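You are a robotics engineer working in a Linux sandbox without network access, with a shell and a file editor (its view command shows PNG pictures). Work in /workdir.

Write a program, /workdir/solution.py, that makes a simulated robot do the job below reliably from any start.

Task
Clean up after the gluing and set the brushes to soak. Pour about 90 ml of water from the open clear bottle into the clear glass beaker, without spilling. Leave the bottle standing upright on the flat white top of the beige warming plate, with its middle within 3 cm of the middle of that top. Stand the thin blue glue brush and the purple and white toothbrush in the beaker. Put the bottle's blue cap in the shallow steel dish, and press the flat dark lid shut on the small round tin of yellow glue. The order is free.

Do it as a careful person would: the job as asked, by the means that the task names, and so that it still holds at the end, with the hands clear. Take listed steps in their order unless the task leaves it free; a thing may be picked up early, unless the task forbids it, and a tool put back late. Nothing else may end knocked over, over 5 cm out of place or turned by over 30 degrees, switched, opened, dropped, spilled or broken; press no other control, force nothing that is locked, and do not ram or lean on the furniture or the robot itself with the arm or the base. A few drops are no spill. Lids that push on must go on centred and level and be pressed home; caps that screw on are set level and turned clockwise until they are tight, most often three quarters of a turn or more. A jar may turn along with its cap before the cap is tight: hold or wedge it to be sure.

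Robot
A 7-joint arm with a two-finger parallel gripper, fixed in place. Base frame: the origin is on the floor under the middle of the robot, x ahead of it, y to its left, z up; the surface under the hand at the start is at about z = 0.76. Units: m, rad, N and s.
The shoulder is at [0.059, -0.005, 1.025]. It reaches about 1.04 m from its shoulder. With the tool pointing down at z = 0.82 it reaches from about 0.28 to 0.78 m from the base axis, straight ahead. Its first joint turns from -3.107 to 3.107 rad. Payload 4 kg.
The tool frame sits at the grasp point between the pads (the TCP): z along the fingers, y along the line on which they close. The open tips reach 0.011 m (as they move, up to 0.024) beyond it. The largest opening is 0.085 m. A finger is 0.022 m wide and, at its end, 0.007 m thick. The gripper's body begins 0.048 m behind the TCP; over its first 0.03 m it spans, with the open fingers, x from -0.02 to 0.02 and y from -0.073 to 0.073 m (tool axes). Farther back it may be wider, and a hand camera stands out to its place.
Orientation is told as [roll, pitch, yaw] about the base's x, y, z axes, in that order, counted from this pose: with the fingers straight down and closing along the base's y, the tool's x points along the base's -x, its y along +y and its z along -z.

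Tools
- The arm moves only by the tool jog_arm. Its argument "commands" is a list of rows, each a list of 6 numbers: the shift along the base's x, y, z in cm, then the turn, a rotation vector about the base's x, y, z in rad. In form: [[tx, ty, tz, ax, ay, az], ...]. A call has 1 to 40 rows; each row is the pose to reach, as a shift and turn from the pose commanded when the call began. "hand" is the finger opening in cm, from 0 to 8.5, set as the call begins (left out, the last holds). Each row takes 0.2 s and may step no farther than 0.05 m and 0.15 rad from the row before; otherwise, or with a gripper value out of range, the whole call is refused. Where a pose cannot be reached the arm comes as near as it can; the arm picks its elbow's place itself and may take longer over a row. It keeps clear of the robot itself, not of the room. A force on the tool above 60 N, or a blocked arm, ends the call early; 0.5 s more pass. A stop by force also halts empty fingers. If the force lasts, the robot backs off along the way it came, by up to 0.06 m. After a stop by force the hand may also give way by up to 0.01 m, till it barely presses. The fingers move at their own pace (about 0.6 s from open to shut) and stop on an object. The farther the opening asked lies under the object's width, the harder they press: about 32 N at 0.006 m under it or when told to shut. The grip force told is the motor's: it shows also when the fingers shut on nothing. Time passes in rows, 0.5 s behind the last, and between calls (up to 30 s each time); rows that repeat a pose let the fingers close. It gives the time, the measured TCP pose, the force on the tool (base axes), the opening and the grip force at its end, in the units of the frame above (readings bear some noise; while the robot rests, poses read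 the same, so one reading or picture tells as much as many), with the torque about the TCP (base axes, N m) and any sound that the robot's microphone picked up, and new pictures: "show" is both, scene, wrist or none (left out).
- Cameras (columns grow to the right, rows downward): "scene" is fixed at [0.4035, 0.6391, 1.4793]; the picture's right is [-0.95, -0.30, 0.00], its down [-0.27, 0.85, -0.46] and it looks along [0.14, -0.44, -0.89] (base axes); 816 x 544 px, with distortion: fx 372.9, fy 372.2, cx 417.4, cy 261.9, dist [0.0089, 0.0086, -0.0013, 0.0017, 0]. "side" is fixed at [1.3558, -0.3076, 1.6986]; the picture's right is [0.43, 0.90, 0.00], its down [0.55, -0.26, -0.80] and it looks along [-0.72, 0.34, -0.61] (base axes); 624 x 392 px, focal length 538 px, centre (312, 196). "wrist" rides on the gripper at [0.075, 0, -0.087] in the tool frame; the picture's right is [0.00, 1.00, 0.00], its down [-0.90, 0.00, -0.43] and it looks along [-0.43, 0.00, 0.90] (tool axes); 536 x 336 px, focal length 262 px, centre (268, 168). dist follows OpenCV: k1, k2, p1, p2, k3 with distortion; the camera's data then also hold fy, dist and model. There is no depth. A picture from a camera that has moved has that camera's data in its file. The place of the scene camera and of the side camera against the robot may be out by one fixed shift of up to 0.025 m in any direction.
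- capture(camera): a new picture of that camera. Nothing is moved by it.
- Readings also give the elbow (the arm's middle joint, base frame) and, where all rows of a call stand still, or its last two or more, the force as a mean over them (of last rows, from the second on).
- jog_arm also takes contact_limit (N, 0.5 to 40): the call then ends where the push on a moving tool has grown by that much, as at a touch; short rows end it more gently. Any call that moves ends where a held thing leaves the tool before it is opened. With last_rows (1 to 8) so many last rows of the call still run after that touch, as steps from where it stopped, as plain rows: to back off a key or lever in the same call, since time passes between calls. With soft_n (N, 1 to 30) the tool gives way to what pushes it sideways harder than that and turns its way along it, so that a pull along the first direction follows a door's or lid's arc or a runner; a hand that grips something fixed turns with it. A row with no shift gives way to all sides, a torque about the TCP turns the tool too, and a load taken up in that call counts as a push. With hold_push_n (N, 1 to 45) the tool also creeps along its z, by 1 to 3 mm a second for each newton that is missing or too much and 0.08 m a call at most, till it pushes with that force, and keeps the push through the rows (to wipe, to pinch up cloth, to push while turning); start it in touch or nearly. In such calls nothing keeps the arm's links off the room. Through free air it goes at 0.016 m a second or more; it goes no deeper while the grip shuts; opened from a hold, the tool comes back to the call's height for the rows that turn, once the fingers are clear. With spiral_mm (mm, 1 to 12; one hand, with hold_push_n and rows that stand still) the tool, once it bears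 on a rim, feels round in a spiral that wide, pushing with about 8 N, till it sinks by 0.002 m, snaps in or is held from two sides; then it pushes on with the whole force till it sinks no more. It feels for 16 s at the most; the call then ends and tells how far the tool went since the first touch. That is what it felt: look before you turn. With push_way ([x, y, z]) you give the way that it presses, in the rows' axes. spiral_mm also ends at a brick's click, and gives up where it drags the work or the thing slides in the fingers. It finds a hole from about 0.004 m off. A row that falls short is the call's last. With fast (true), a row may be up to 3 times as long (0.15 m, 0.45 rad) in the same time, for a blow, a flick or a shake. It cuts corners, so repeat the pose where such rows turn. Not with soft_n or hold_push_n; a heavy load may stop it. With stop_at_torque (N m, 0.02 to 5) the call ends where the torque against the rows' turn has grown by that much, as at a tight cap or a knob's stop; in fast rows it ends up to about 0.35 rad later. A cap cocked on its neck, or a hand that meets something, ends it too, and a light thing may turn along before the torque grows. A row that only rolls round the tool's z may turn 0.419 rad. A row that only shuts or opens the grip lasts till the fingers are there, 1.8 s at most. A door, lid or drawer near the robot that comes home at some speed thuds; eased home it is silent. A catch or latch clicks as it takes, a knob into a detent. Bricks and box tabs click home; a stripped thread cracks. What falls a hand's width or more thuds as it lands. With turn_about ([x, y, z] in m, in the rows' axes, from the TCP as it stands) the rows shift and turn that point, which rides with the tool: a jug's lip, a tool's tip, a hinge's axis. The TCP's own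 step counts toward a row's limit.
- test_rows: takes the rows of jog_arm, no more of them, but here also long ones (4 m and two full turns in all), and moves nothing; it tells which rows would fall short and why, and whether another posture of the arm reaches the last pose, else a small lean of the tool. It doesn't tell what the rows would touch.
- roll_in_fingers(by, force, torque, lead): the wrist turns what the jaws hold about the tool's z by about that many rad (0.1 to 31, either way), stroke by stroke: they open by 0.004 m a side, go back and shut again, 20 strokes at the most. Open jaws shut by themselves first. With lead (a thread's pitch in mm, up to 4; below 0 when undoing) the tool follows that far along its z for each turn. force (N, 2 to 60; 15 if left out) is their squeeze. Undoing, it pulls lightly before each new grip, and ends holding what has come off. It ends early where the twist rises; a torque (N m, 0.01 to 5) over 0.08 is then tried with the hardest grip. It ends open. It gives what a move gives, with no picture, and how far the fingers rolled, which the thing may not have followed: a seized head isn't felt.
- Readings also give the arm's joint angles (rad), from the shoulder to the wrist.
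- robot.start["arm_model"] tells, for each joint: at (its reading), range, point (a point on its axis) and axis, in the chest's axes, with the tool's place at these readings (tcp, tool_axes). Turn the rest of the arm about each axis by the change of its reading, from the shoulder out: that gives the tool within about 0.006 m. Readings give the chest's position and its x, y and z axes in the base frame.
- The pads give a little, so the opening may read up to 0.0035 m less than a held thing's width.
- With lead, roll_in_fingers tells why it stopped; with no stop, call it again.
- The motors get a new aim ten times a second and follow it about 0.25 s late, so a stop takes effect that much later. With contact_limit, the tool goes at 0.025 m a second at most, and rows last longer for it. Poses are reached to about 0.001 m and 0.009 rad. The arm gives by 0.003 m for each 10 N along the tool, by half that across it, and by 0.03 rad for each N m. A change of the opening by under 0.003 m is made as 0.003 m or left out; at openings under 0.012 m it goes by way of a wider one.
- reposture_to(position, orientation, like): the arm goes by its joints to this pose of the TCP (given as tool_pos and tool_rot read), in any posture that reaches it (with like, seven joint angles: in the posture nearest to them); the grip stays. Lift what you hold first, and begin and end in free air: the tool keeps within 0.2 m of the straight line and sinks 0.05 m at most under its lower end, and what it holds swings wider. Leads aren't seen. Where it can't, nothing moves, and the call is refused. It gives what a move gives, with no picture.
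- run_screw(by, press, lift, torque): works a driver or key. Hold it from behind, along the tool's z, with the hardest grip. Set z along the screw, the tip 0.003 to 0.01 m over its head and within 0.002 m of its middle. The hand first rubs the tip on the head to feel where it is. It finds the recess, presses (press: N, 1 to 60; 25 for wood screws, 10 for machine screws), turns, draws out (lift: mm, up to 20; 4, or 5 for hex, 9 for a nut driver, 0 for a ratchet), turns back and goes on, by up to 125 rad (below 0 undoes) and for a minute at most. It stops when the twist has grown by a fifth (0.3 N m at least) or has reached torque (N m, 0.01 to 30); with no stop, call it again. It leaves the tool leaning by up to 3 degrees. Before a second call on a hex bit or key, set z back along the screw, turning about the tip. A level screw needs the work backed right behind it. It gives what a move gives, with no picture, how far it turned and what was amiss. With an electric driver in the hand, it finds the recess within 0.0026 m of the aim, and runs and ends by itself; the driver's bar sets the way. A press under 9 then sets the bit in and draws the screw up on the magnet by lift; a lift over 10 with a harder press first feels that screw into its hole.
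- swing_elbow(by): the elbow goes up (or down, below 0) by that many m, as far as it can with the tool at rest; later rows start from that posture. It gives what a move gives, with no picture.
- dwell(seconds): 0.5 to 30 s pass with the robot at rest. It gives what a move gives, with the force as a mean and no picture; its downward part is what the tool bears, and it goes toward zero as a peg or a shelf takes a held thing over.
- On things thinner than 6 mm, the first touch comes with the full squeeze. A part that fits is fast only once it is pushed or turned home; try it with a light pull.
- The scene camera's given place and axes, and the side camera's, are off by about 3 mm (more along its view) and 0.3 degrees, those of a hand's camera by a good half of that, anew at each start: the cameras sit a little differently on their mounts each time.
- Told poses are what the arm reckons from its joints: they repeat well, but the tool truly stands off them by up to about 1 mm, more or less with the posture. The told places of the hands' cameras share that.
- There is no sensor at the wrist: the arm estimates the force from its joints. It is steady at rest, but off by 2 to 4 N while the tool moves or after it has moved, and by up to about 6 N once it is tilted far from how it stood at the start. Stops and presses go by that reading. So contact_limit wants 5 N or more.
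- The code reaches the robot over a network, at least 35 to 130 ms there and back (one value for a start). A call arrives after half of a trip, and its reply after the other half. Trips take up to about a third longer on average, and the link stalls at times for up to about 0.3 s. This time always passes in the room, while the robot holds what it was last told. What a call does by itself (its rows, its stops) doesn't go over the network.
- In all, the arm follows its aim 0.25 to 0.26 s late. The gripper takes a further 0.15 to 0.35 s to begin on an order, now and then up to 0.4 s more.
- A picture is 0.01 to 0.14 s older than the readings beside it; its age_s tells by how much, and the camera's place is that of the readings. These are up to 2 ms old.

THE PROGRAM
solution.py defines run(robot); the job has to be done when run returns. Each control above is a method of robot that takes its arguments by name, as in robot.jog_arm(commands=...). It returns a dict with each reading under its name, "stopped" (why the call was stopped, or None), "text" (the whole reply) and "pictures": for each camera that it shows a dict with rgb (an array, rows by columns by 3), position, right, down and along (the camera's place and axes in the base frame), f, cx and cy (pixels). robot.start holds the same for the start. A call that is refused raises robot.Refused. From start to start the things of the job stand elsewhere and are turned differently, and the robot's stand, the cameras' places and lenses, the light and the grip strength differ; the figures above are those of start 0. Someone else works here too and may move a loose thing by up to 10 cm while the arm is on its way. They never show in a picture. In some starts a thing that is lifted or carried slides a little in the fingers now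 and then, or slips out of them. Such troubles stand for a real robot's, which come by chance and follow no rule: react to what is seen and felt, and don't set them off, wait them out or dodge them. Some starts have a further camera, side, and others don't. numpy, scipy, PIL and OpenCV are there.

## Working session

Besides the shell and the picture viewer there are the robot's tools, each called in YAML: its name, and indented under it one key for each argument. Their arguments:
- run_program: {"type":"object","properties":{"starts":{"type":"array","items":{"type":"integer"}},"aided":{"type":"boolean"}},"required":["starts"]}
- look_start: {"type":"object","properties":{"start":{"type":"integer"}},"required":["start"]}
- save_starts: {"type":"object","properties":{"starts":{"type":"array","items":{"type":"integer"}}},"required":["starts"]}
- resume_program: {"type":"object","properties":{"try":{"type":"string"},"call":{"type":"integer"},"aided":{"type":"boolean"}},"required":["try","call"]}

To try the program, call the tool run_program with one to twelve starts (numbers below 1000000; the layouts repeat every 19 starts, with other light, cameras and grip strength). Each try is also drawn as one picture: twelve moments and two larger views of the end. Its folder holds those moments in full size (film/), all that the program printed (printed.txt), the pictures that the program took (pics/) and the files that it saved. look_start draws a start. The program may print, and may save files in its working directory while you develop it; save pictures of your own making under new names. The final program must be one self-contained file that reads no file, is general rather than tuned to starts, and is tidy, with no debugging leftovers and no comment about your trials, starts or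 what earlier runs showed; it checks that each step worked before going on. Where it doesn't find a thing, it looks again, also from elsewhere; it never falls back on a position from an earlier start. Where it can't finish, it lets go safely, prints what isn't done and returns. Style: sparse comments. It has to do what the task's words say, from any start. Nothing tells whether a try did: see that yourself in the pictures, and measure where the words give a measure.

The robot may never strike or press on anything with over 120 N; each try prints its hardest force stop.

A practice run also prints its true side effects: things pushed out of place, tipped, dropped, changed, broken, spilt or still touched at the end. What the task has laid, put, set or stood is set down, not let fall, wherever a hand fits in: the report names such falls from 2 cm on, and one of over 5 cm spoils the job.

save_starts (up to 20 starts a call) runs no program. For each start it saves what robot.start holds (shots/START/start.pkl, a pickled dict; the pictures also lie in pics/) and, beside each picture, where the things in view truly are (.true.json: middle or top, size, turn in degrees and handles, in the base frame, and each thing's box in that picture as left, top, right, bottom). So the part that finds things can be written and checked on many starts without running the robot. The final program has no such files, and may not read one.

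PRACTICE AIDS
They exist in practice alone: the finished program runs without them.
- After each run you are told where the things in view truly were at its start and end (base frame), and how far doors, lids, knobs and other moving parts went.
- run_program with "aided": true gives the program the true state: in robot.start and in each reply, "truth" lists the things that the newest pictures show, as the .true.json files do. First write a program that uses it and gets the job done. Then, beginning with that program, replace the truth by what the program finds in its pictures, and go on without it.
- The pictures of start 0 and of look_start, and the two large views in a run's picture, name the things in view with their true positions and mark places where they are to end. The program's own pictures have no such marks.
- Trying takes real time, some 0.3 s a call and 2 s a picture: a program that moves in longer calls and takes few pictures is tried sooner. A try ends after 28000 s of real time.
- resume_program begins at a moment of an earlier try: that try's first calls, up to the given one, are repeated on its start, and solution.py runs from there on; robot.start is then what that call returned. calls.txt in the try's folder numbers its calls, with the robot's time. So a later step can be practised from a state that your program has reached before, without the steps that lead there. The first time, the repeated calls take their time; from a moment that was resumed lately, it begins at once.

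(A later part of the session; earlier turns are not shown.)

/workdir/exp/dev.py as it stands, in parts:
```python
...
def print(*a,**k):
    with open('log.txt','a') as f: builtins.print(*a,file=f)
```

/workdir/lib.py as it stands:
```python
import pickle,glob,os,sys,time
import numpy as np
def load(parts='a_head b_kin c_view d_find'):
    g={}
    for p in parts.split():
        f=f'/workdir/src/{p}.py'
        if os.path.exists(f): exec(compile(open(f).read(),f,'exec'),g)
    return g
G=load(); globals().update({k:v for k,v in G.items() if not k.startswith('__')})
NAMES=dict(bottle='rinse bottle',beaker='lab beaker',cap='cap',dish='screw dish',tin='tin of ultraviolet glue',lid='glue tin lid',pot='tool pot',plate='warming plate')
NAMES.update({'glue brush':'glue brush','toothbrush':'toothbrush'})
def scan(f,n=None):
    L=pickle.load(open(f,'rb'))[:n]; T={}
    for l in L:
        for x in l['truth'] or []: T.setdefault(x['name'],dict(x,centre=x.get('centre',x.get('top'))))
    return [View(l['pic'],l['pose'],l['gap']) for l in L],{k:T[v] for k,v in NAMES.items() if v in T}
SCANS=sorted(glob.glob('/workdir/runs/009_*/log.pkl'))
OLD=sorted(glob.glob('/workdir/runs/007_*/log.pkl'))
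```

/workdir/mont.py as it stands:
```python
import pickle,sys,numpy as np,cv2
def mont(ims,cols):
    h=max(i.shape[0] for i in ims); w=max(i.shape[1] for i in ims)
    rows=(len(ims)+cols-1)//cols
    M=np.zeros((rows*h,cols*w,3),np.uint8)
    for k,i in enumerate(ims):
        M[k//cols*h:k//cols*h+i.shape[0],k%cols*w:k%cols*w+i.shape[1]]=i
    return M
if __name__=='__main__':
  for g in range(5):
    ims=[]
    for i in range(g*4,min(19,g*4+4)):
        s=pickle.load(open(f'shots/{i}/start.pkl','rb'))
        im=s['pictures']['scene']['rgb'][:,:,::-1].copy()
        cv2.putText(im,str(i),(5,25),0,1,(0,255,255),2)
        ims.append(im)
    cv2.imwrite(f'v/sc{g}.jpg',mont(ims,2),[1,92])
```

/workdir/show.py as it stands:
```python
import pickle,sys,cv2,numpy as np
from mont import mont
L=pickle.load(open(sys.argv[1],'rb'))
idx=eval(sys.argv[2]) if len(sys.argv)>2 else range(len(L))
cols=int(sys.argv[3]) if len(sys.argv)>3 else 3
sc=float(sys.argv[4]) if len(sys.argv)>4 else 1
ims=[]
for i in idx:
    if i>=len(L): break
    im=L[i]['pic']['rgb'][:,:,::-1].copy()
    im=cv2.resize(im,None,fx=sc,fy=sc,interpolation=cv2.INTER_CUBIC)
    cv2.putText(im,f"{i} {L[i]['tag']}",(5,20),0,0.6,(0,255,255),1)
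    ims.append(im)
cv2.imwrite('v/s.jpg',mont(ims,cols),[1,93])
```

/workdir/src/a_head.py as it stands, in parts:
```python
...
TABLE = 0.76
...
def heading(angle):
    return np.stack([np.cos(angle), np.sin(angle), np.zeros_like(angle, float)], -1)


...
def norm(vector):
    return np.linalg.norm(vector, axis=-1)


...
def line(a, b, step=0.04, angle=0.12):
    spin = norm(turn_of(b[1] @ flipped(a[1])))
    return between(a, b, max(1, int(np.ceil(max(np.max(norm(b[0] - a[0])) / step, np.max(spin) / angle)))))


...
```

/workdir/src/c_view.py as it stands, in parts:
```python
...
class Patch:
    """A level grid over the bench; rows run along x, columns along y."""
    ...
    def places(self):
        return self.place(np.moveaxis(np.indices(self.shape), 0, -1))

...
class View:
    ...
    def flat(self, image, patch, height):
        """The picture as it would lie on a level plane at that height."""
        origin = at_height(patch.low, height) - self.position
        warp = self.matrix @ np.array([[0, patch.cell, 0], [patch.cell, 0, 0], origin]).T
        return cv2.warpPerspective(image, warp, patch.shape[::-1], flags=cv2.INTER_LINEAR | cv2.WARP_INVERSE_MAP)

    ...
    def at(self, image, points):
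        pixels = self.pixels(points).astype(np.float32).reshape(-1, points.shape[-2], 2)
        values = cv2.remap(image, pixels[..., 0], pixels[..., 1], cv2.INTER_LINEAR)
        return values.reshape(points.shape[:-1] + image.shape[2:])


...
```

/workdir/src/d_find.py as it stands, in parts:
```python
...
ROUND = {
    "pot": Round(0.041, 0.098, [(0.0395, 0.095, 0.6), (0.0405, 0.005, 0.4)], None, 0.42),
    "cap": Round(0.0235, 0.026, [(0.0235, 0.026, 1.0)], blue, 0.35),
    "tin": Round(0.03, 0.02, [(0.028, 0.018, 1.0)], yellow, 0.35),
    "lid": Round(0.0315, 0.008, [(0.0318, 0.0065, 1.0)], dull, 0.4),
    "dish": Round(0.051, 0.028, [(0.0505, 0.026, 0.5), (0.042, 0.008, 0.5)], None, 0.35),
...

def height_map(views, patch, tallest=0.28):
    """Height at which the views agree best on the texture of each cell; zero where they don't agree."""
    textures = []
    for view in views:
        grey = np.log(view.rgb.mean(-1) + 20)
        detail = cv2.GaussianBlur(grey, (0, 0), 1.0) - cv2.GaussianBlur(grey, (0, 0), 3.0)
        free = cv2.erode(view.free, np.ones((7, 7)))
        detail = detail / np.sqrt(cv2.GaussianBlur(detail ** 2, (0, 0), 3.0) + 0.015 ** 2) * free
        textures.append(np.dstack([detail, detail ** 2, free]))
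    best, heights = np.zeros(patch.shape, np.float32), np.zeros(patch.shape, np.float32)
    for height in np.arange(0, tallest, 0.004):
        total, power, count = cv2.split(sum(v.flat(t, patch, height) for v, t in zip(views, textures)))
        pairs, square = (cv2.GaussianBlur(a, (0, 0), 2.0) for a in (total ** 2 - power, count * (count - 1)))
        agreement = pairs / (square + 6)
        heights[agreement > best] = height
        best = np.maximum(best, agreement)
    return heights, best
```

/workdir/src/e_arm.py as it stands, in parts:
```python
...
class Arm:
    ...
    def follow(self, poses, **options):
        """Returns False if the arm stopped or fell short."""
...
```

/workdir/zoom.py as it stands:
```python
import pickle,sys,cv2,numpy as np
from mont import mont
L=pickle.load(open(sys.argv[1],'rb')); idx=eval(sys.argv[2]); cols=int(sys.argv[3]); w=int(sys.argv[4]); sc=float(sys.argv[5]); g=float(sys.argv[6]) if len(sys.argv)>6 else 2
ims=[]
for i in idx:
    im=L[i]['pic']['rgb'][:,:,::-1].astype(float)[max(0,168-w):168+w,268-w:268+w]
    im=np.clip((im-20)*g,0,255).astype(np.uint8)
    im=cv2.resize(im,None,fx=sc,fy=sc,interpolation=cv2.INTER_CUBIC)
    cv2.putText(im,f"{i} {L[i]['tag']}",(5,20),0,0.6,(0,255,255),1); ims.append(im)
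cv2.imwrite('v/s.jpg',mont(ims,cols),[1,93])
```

run_program:
  starts: [0]
  aided: true

```text
start 0: the program ran to its end; ended at 165 s after 84 calls; force stops 0; side effects: none; picture: runs/010_start0/film.png
truly, at the start (base frame, m): rinse bottle middle [0.366, 0.1, 0.828], turned -100.0 degrees; lab beaker middle [0.312, 0.324, 0.807], turned 52.0 degrees; warming plate top [0.547, -0.03, 0.834], turned -90.0 degrees; glue brush middle [0.318, 0.451, 0.766], turned 47.0 degrees; toothbrush middle [0.334, 0.576, 0.765], turned -9.0 degrees; cap middle [0.48, 0.52, 0.773], turned -90.0 degrees; screw dish middle [0.435, 0.4, 0.774], turned -90.0 degrees; tin of ultraviolet glue middle [0.768, 0.264, 0.77], turned -113.0 degrees; cell charger plug middle [0.268, 0.2, 0.865], turned 90.0 degrees; warming plate plug middle [0.268, 0.0, 0.865], turned 90.0 degrees; cell charger cord middle [0.353, 0.182, 0.775]; cell charger middle [0.547, 0.17, 0.774], turned 90.0 degrees; cell charger key middle [0.598, 0.203, 0.786], slid to -0.0 (shut 0.0, open 0.002); glue tin lid middle [0.5, 0.29, 0.764], turned -90.0 degrees; tool pot middle [0.605, 0.288, 0.809], turned -90.0 degrees; warming plate key middle [0.614, 0.048, 0.793], slid to -0.0 (shut 0.0, open 0.002)
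truly, at the end (base frame, m): rinse bottle middle [0.366, 0.1, 0.828], turned -100.0 degrees; lab beaker middle [0.312, 0.324, 0.807], turned 52.0 degrees; warming plate top [0.547, -0.03, 0.834], turned -90.0 degrees; glue brush middle [0.318, 0.451, 0.766], turned 47.0 degrees; toothbrush middle [0.334, 0.576, 0.765], turned -9.0 degrees; cap middle [0.48, 0.52, 0.773], turned -90.0 degrees; screw dish middle [0.435, 0.4, 0.774], turned -90.0 degrees; tin of ultraviolet glue middle [0.769, 0.264, 0.77], turned -112.0 degrees; glue tin lid middle [0.769, 0.264, 0.777], turned -130.0 degrees; tool pot middle [0.605, 0.288, 0.809], turned -90.0 degrees; cell charger key middle [0.598, 0.203, 0.786], slid to -0.0 (shut 0.0, open 0.002); cell charger middle [0.547, 0.17, 0.774], turned 90.0 degrees; alcohol dish middle [0.61, 0.48, 0.844], slid to -0.0 (shut 0.0, open 0.007); warming plate key middle [0.614, 0.048, 0.793], slid to -0.0 (shut 0.0, open 0.002); alcohol dispenser middle [0.61, 0.48, 0.797], turned -90.0 degrees; warming plate dial middle [0.62, -0.008, 0.791], turned to -90.0 degrees (shut -90.0, open 90.0)
truly, parts that move: cell charger key slides from 0 (shut) to 2 (open) mm: -0 at the start, -0 to -0 on the way, -0 at the end; warming plate key slides from 0 (shut) to 2 (open) mm: -0 at the start, -0 to -0 on the way, -0 at the end; warming plate dial turns from -90 (shut) to 90 (open) degrees: -90 at the start, -90 to -90 on the way, -90 at the end; screen cleaner spray trigger turns from 0 (shut) to 20 (open) degrees: -0 at the start, -0 to -0 on the way, -0 at the end; alcohol dish slides from 0 (shut) to 7 (open) mm: -0 at the start, -0 to -0 on the way, -0 at the end
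```

```bash
cd /workdir && cut -c1-520 runs/010_start0/log.txt; python3 show.py runs/010_start0/log.pkl "[0,1,3,4,5,7,8,9,11]" 3 1.1
```

```text
touch 0 0.085 0.0851 0.011 [-0.4, -0.8, 0.7] 0.0104
touch 0 0.075 0.0751 0.0146 [0.2, -0.1, 1.7] 0.0143
touch 0 0.063 0.0633 0.0184 [-1.5, 0.8, 1.1] 0.0179
touch 0 0.03 0.0303 0.0236 [-0.5, 0.5, 2.0] 0.0236
touch 0 0.012 0.0126 0.0245 [0.5, 0.1, 1.7] 0.0245
touch 0 0.0 0.0 0.0241 [0.3, 1.0, 1.5] 0.0243
touch 0.5 0.085 0.0851 0.0147 [-1.1, -0.1, 0.8] 0.0104
touch 0.5 0.075 0.0755 0.0181 [-0.3, 0.4, 0.7] 0.0142
touch 0.5 0.063 0.0633 0.0213 [0.4, 0.2, 0.4] 0.0179
touch 0.5 0.03 0.0303 0.0258 [-1.0, -0.4, 0.5] 0.0236
touch 0.5 0.012 0.0126 0.0267 [-0.5, 0.0, 0.9] 0.0245
touch 0.5 0.0 0.0 0.0263 [-0.6, 0.2, 0.3] 0.0243
hover ([0.5, 0.29, 0.764], 0) [0.768, 0.264, 0.77] [0.4995 0.2893 0.8615] t: 122.8 | force: [1.3, -0.1, -1.5] | wrist_torque: [0.09, 0.03, -0.03] | finger_gap: 0.0851 | finger_force: 0.1
low ([0.5, 0.29, 0.764], 0) [0.768, 0.264, 0.77] [0.5001 0.2895 0.8111] t: 124.2 | force: [-0.2, -0.4, -0.4] | wrist_torque: [0.09, 0.02, -0.04] | finger_gap: 0.0851 | finger_force: 0.0
grip ([0.501, 0.29, 0.764], 1) [0.768, 0.264, 0.77] [0.5002 0.29   0.7813] t: 129.0 | force: [0.3, -1.7, -0.8] | mean force: [0.4, -1.32, -0.28] | wrist_torque: [0.27, 0.1, -0.12] | finger_gap: 0.0629 | finger_force: 31.4
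up ([0.5, 0.29, 1.045], 1) [0.768, 0.264, 0.77] [0.4997 0.2893 1.0621] t: 131.9 | force: [0.6, -0.8, -2.1] | wrist_torque: [0.11, -0.07, -0.47] | finger_gap: 0.0629 | finger_force: 32.0
over ([0.771, 0.266, 0.875], 1) [0.768, 0.264, 0.77] [0.7705 0.2657 0.892 ] t: 136.9 | force: [0.1, 0.0, -0.1] | wrist_torque: [-0.02, 0.12, -0.23] | finger_gap: 0.0629 | finger_force: 31.6
over2 ([0.771, 0.266, 0.826], 1) [0.768, 0.264, 0.77] [0.7707 0.2658 0.8429] t: 138.3 | force: [0.9, -0.3, -0.8] | wrist_torque: [-0.12, 0.23, -0.06] | finger_gap: 0.0629 | finger_force: 31.6
near ([0.771, 0.266, 0.792], 1) [0.768, 0.264, 0.77] [0.7701 0.2656 0.8082] t: 139.6 | force: [-0.1, 1.0, -0.3] | wrist_torque: [-0.11, 0.1, -0.07] | finger_gap: 0.0629 | finger_force: 31.6
touch ([0.771, 0.266, 0.784], 0) [0.768, 0.264, 0.77] [0.7705 0.2659 0.8012] t: 142.1 | force: [0.5, -0.2, 1.2] | wrist_torque: [-0.03, 0.21, -0.16] | finger_gap: 0.0629 | finger_force: 32.4 | stopped in row 9: the force on the tool changed by as much as was asked; the commanded pose now lies on the row's line, as far along as the tool got
spiral ([0.769, 0.264, 0.778], 0) [0.769, 0.264, 0.77] [0.7684 0.2638 0.7933] t: 149.6 | force: [-1.2, -0.7, 2.0] | mean force: [-0.62, -0.47, 8.41] | wrist_torque: [0.05, 0.13, -0.09] | finger_gap: 0.0629 | finger_force: 31.0 | the tool went since the first touch: [-0.0026, -0.0021, -0.008] | heard: snap | stopped in row 5: it sank and bears again, or is held from two sides; the commanded pose is now the measured one
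after ([0.769, 0.264, 0.777], 0) [0.769, 0.264, 0.77] [0.768  0.2636 0.8724] t: 152.9 | force: [-0.5, 0.1, -1.4] | wrist_torque: [0.15, 0.0, -0.09] | finger_gap: 0.0851 | finger_force: 0.1
press ([0.769, 0.264, 0.777], 0) [0.769, 0.264, 0.77] [0.7708 0.2653 0.8069] t: 160.8 | force: [-8.1, -3.4, 17.0] | wrist_torque: [0.0, 0.36, 0.09] | finger_gap: 0.0 | finger_force: 22.6
end ([0.769, 0.264, 0.777], 0) [0.769, 0.264, 0.77] [0.7705 0.2647 0.8814] t: 164.7 | force: [0.5, -0.6, 0.1] | mean force: [0.64, -0.56, -0.07] | wrist_torque: [0.07, 0.12, -0.05] | finger_gap: 0.0851 | finger_force: 0.0
```

View /workdir/v/s.jpg

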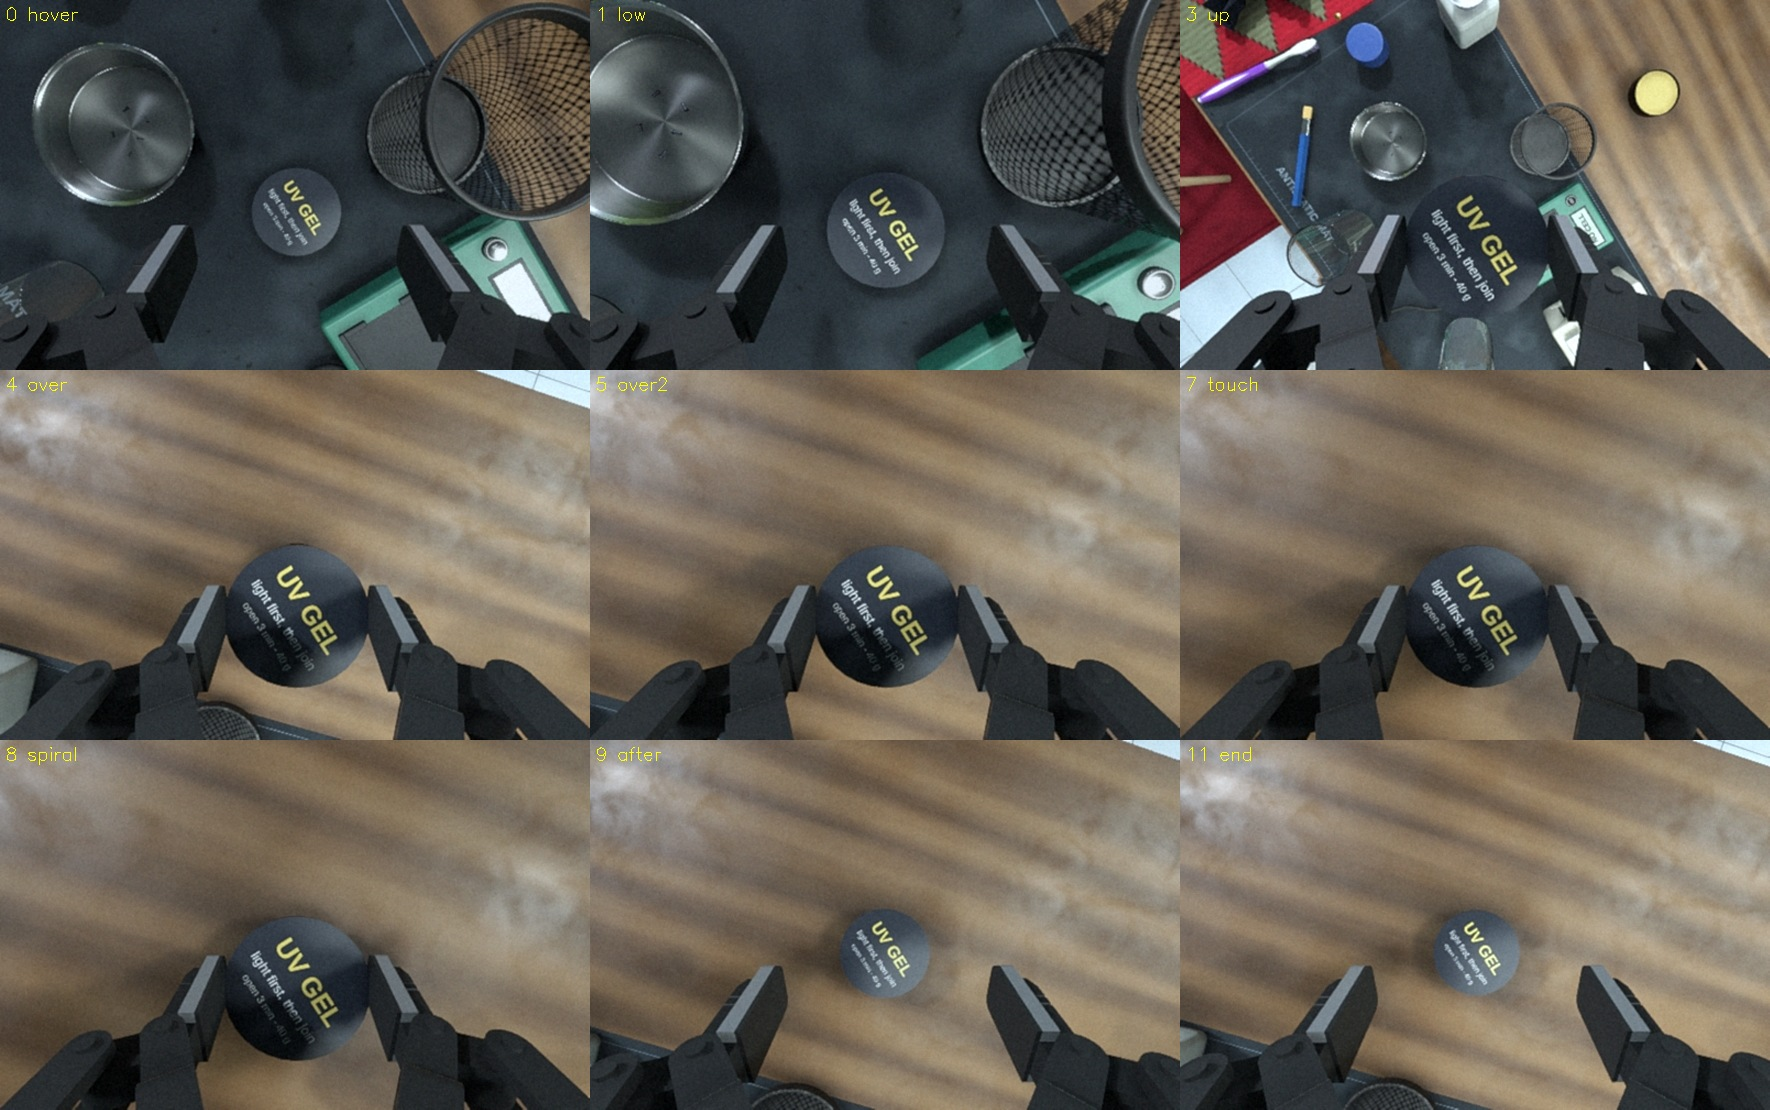

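```bash
cd /workdir
python3 - <<'E'
import pickle
for f in ['runs/005_start0/log.pkl','runs/006_start0/log.pkl']:
    print([(i,l['tag']) for i,l in enumerate(pickle.load(open(f,'rb')))])
E
python3 zoom.py runs/005_start0/log.pkl "[0,2,3,4,6,8,10,11,12,13,14,16]" 4 168 1.4 1.7
```

```text
[(0, 'pre'), (1, 'grip'), (2, 'lift'), (3, 'over'), (4, '63'), (5, '68'), (6, '70'), (7, '72'), (8, '74'), (9, '76'), (10, '78'), (11, '80'), (12, '82'), (13, '84'), (14, '86'), (15, '88'), (16, '90'), (17, '92'), (18, '94'), (19, 'back'), (20, 'level'), (21, 'set'), (22, 'left')]
[(0, '0.8 1.57'), (1, '2.2 1.1'), (2, '2.2 0.8'), (3, '3.0 0.8'), (4, '4.2 0.8'), (5, '3 0.55'), (6, 'b 0.0 1.57'), (7, 'b 3.0 1.0'), (8, 'b 4.5 0.7')]
```

View /workdir/v/s.jpg

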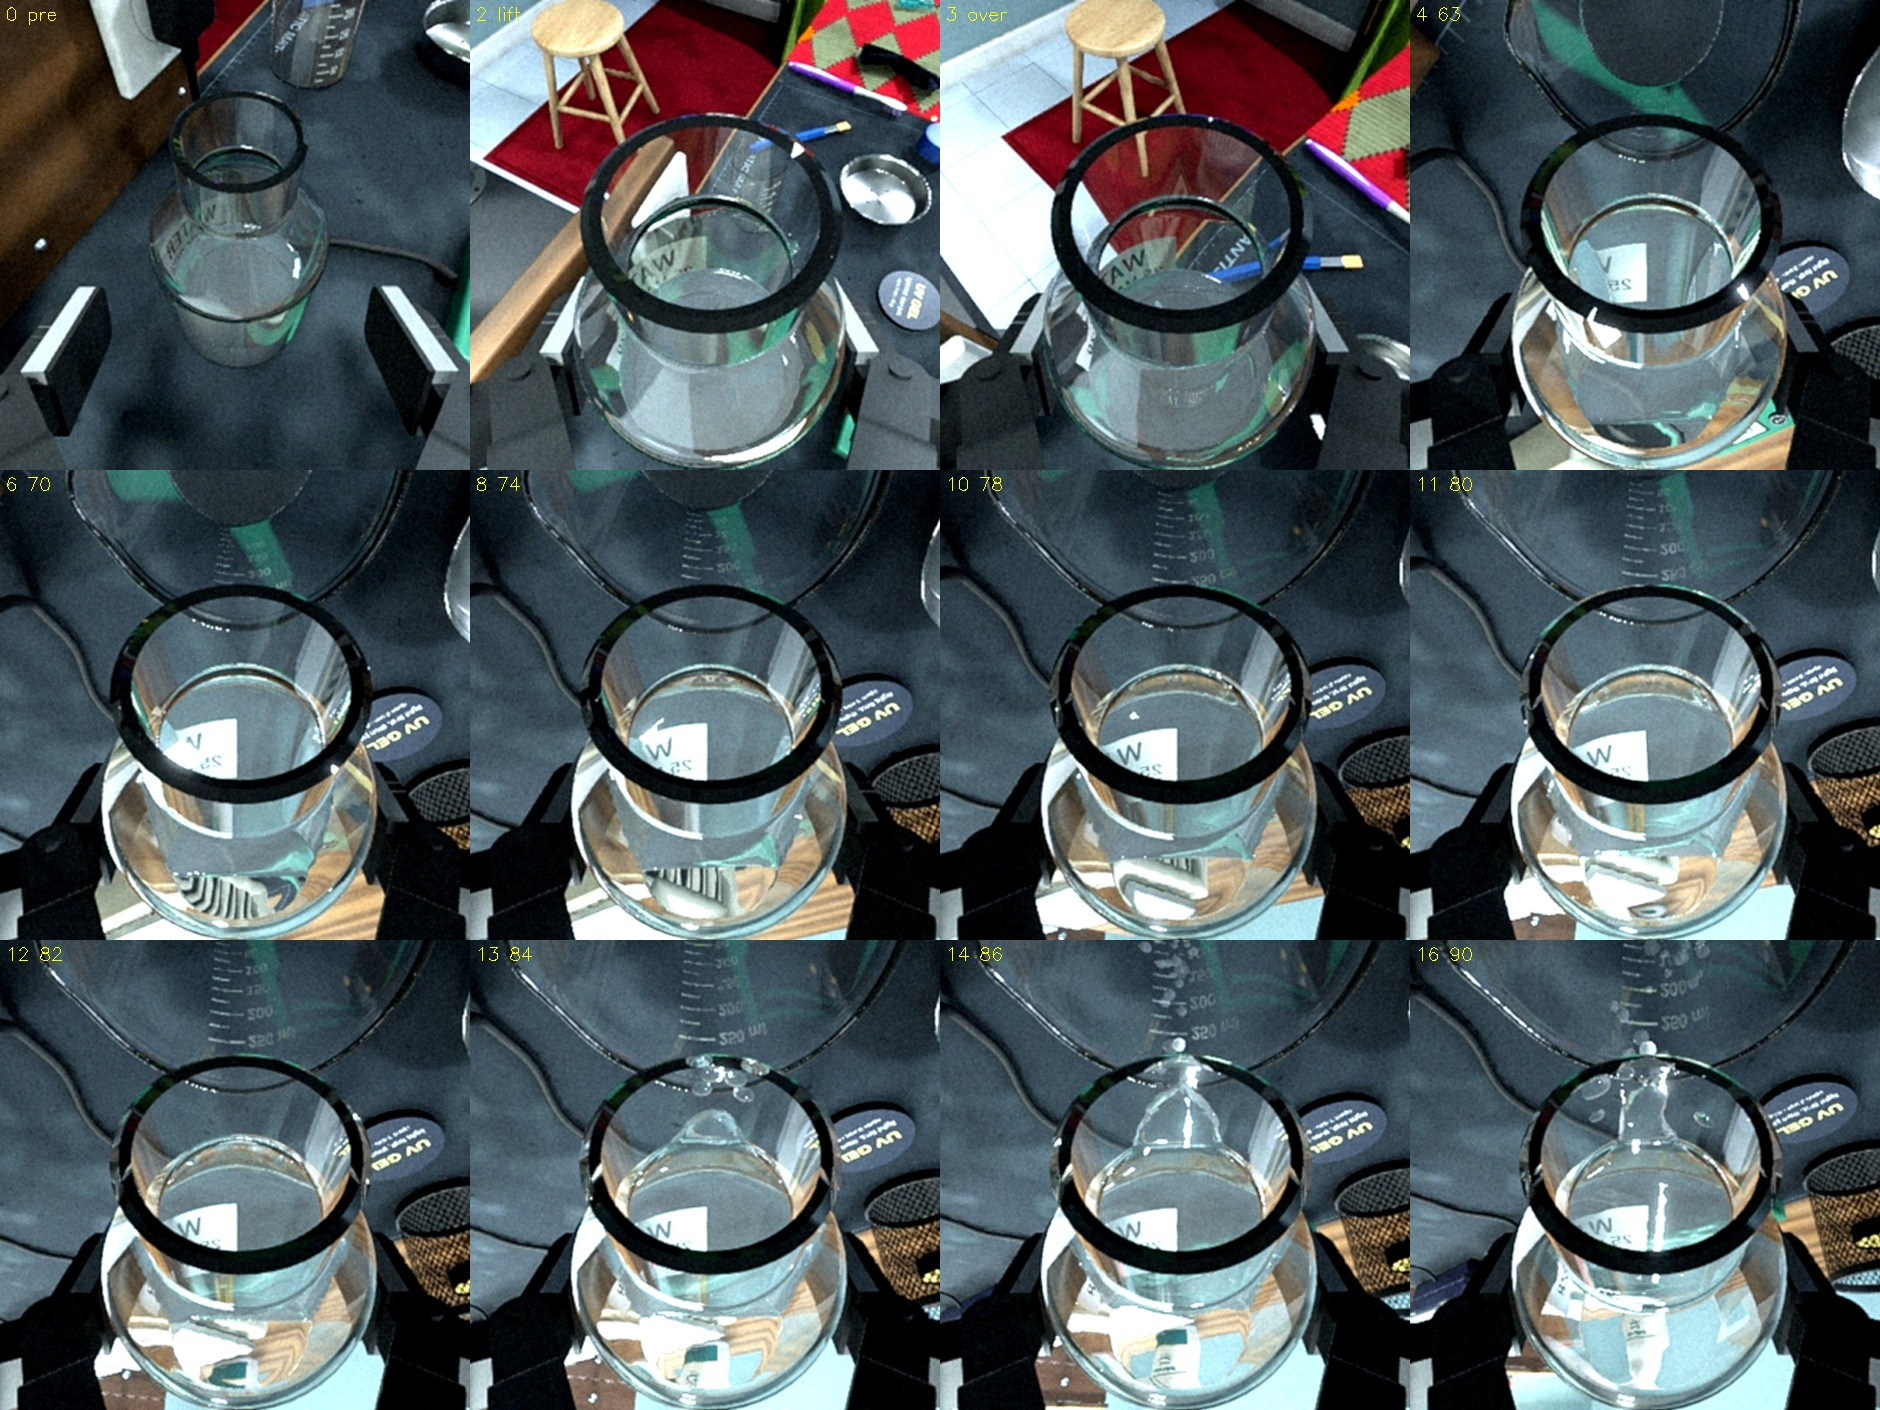

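```bash
cd /workdir && python3 zoom.py runs/006_start0/log.pkl "[0,1,2,3,4,5,6,7,8]" 3 100 2.9 2.0
```

```text
(no output)
```

View /workdir/v/s.jpg

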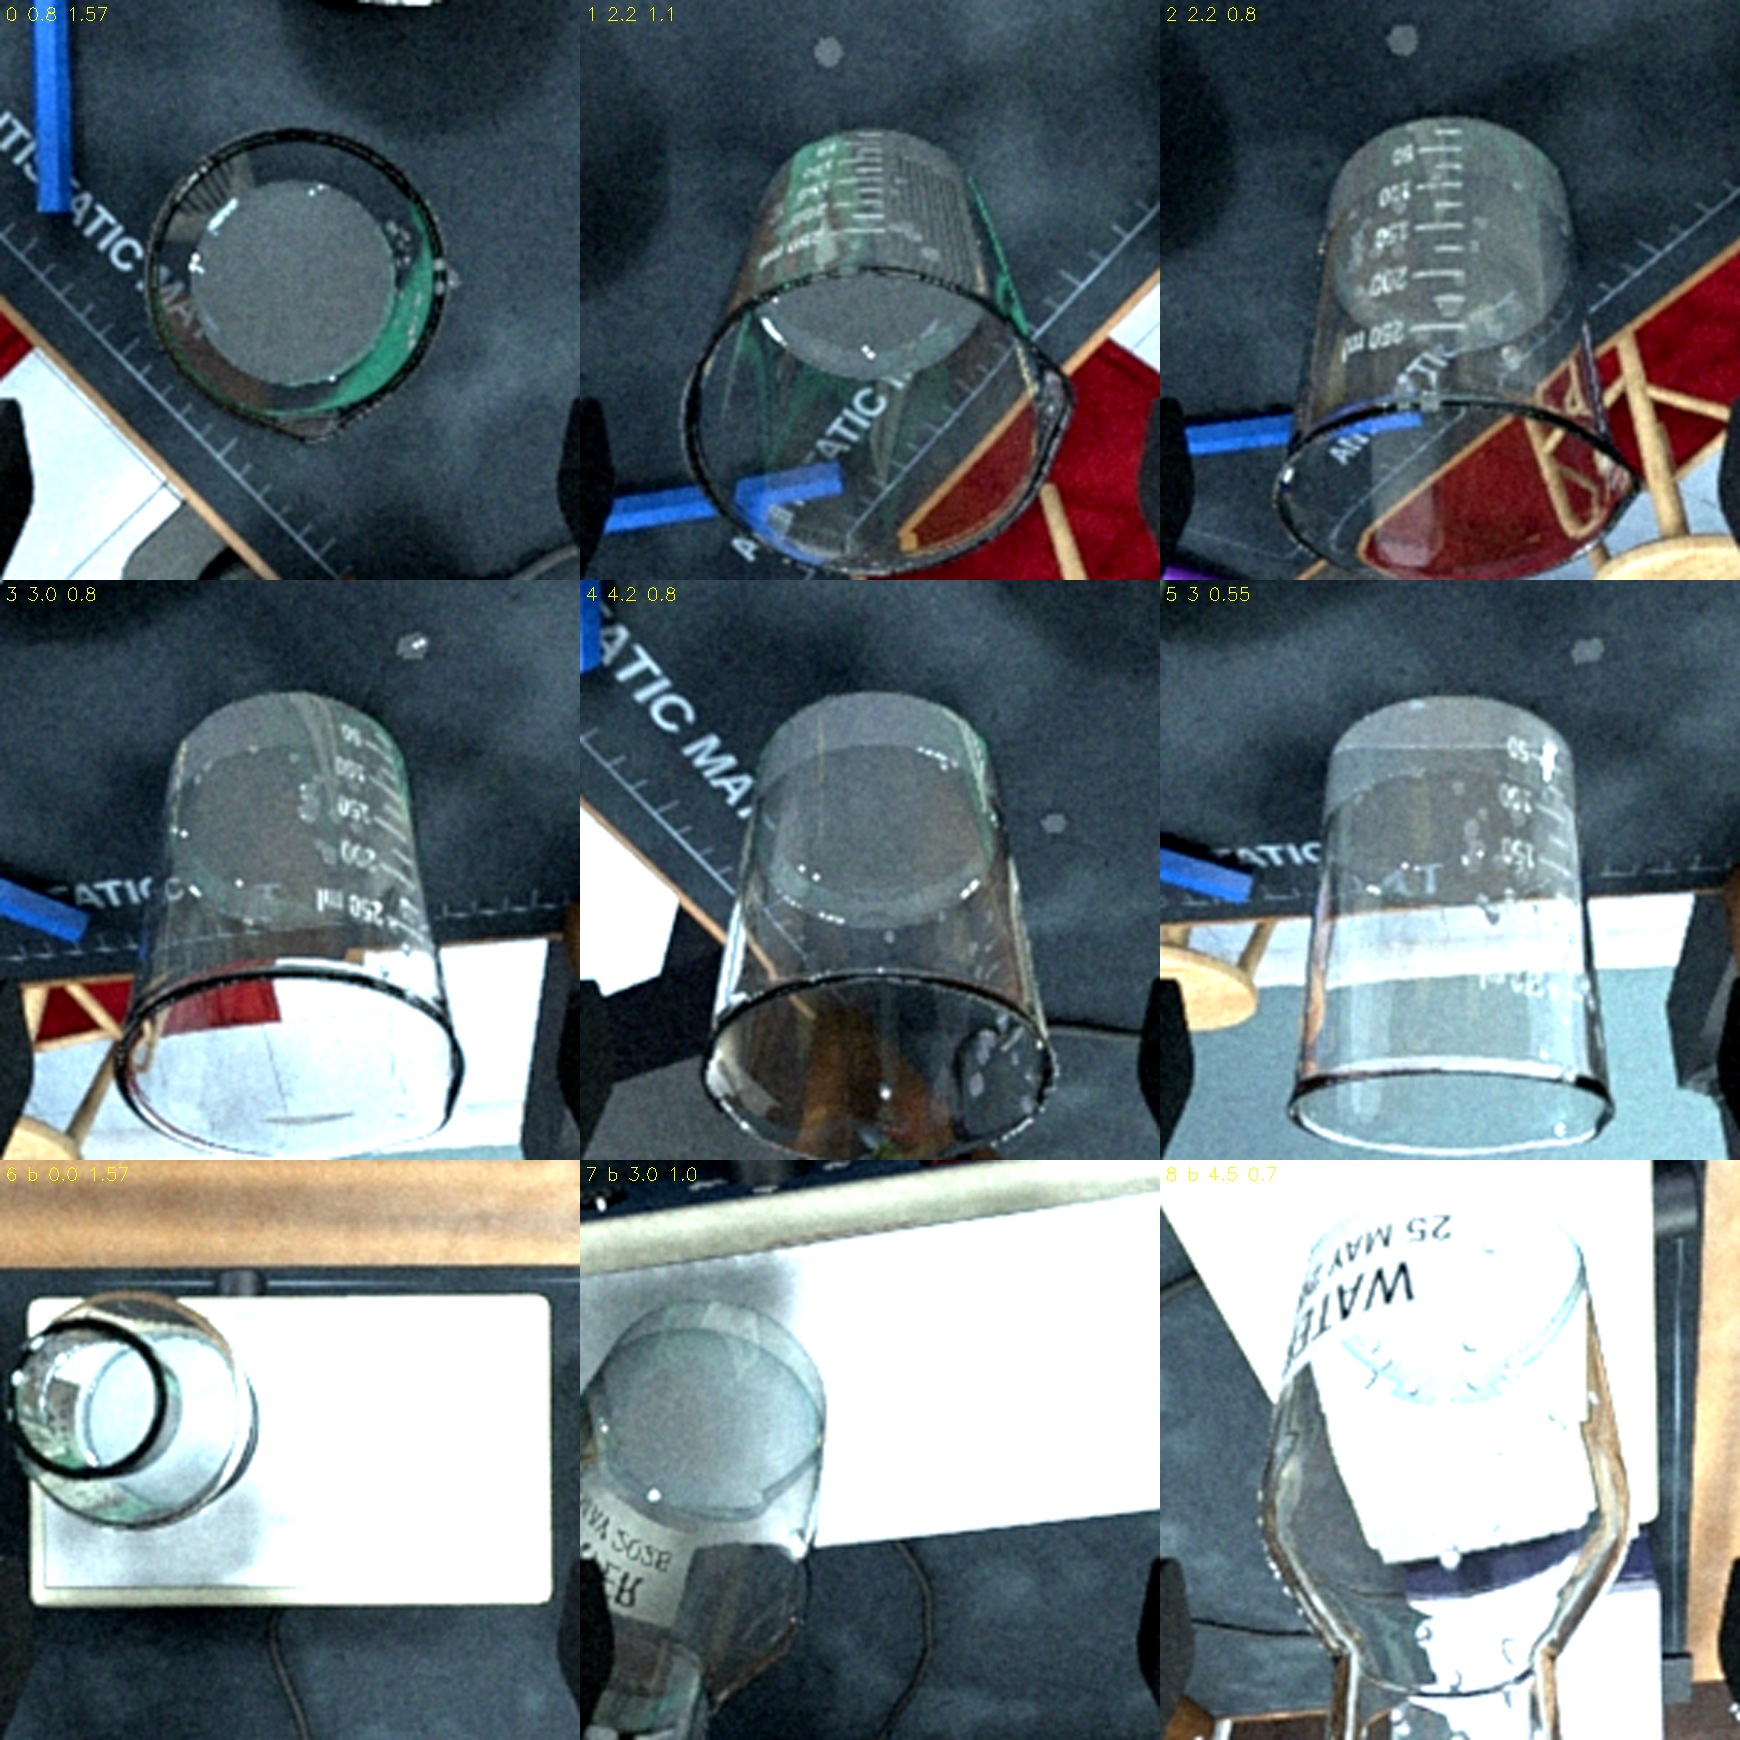

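```bash
cd /workdir && python3 - <<'E'
s=open('src/d_find.py').read()
i=s.index('def height_map')
s=s[:i]+'''def height_map(views, patch, tallest=0.26):
    """Height at which the views agree best on the texture of each cell; zero where they don't agree."""
    textures = []
    for view in views:
        grey = np.log(view.rgb.mean(-1) + 20)
        detail = cv2.GaussianBlur(grey, (0, 0), 1.0) - cv2.GaussianBlur(grey, (0, 0), 3.0)
        free = cv2.erode(view.free, np.ones((7, 7)))
        detail = detail / np.sqrt(cv2.GaussianBlur(detail ** 2, (0, 0), 3.0) + 0.035 ** 2) * free
        textures.append(np.dstack([detail, detail ** 2, free]))
    best, heights = np.zeros(patch.shape, np.float32), np.zeros(patch.shape, np.float32)
    for height in np.arange(0, tallest, 0.004):
        total, power, count = cv2.split(sum(v.flat(t, patch, height) for v, t in zip(views, textures)))
        pairs, square = (cv2.GaussianBlur(a, (0, 0), 2.0) for a in (total ** 2 - power, count * (count - 1)))
        agreement = pairs / (square + 5)
        heights[agreement > best] = height
        best = np.maximum(best, agreement)
    return heights * (best > 0.2)


def find_wall(views, patch, heights):
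    """Ends and height of the longest tall straight thing, followed along its top for as long as its colour lasts."""
    points, tops = patch.places()[heights > 0.14], heights[heights > 0.14]
    if len(points) < 60:
        return None
    trials = [(a, np.histogram(points @ heading(a)[:2], np.arange(-1.5, 1.5, 0.004))) for a in np.arange(-1.57, 1.57, 0.02)]
    angle, (counts, edges) = max(trials, key=lambda t: ndimage.uniform_filter1d(t[1][0] * 1.0, 3).max())
    across, along = heading(angle)[:2], heading(angle + np.pi / 2)[:2]
    offset = edges[np.argmax(ndimage.uniform_filter1d(counts * 1.0, 3))] + 0.002
    own = np.abs(points @ across - offset) < 0.012
    offset -= np.sign(offset) * 0.006
    top, sure = np.median(tops[own]), points[own] @ along
    steps = np.arange(-1.0, 1.0, 0.005)
    line_points = np.c_[offset * across + steps[:, None] * along, np.full(len(steps), TABLE + top - 0.008)]
    colours = np.array([v.at(v.rgb, line_points) for v in views]) + 10
    seen = np.array([v.at(v.free, line_points) > 0.99 for v in views])
    hues = colours / colours.sum(-1, keepdims=True)
    known = np.abs(steps[:, None] - sure).min(1) < 0.005
    alike = (norm(hues - np.median(hues[seen & known], 0)) < 0.05) & seen
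    goes_on = ndimage.uniform_filter1d((alike.sum(0) + 0.1) / (seen.sum(0) + 0.1), 7) > 0.5
    parts, _ = ndimage.label(goes_on | known)
    span = steps[np.isin(parts, parts[np.searchsorted(steps, np.percentile(sure, [10, 30, 50, 70, 90]))]) & (parts > 0)]
    return [offset * across + s * along for s in (span.min(), span.max())], top


def filled(heights, cell):
    """Closes the outlines in a height map to solid shapes and drops specks."""
    solid, link = np.zeros_like(heights), np.ones((int(0.02 / cell),) * 2)
    for level in np.arange(0.014, heights.max(), 0.008):
        tall = heights > level
        parts, _ = ndimage.label(cv2.dilate(tall.astype(np.uint8), link))
        for n, box in enumerate(ndimage.find_objects(parts), 1):
            cells = np.argwhere(tall[box] & (parts[box] == n)) + [box[0].start, box[1].start]
            if len(cells) * cell ** 2 > 1e-4:
                cv2.fillConvexPoly(solid, cv2.convexHull(cells[:, ::-1].astype(np.int32)), float(level) + 0.008)
    return solid
'''
open('src/d_find.py','w').write(s)
E
cat > t8.py <<'E'
from lib import *
P=Patch((0.15,-0.9),(1.02,0.8),0.0025); ims=[]
for f in SCANS+OLD[:2]:
    V,T=scan(f); t0=time.time(); H=height_map(V,P); xy=P.places(); pl=T['plate']['centre']
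    for k in ROUND: H[norm(xy-T[k]['centre'][:2])<ROUND[k].radius+.012]=0
    w=find_wall(V,P,H*(xy[...,0]<pl[0]-.15)); print(np.round(np.array(w[0])-pl[:2],3).tolist(),w[1],round(time.time()-t0,1))
    S=filled(H,P.cell)
    im=cv2.applyColorMap((S/.26*255).astype(np.uint8),cv2.COLORMAP_TURBO)*(S>0)[...,None]; im=im.astype(np.uint8)
    px=lambda p: tuple(int(a) for a in ((np.array(p[:2])-P.low)/P.cell)[::-1])
    cv2.line(im,px(w[0][0]),px(w[0][1]),(255,255,255),1)
    for k in ROUND: cv2.circle(im,px(T[k]['centre']),int(ROUND[k].radius/P.cell),(255,255,255),1)
    cv2.rectangle(im,px(np.array(pl[:2])+[.034,.481]),px(np.array(pl[:2])+[.092,.539]),(255,255,255),1)
    ims.append(im[::-1,::-1])
from mont import mont
cv2.imwrite('v/s.jpg',cv2.resize(mont(ims,3),None,fx=.92,fy=.92,interpolation=cv2.INTER_AREA),[1,95])
V,T=scan(SCANS[1]); v=V[0]
for uv in [(300,186),(332,310),(172,222),(192,238),(265,320)]:
    d=np.linalg.solve(v.matrix,[*uv,1]); print(uv,(v.position+d*(0.9-v.position[2])/d[2]).round(3))
E
python3 t8.py
```

```text
[[-0.295, -0.417], [-0.301, 0.242]] 0.152 6.7
[[-0.292, -0.418], [-0.299, 0.277]] 0.144 6.9
[[-0.3, -0.017], [-0.298, 0.272]] 0.144 7.1
[[-0.307, -0.723], [-0.297, 0.272]] 0.148 7.6
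[[-0.305, -0.672], [-0.296, 0.277]] 0.148 8.0
[[-0.297, -0.418], [-0.304, 0.287]] 0.156 7.7
[[-0.294, -0.417], [-0.301, 0.282]] 0.148 7.2
[[-0.3, -0.467], [-0.293, 0.272]] 0.148 5.0
[[-0.3, -0.423], [-0.293, 0.271]] 0.152 5.2
(300, 186) [0.185 0.274 0.9  ]
(332, 310) [0.181 0.083 0.9  ]
(172, 222) [0.022 0.274 0.9  ]
(192, 238) [0.037 0.246 0.9  ]
(265, 320) [0.087 0.093 0.9  ]
```

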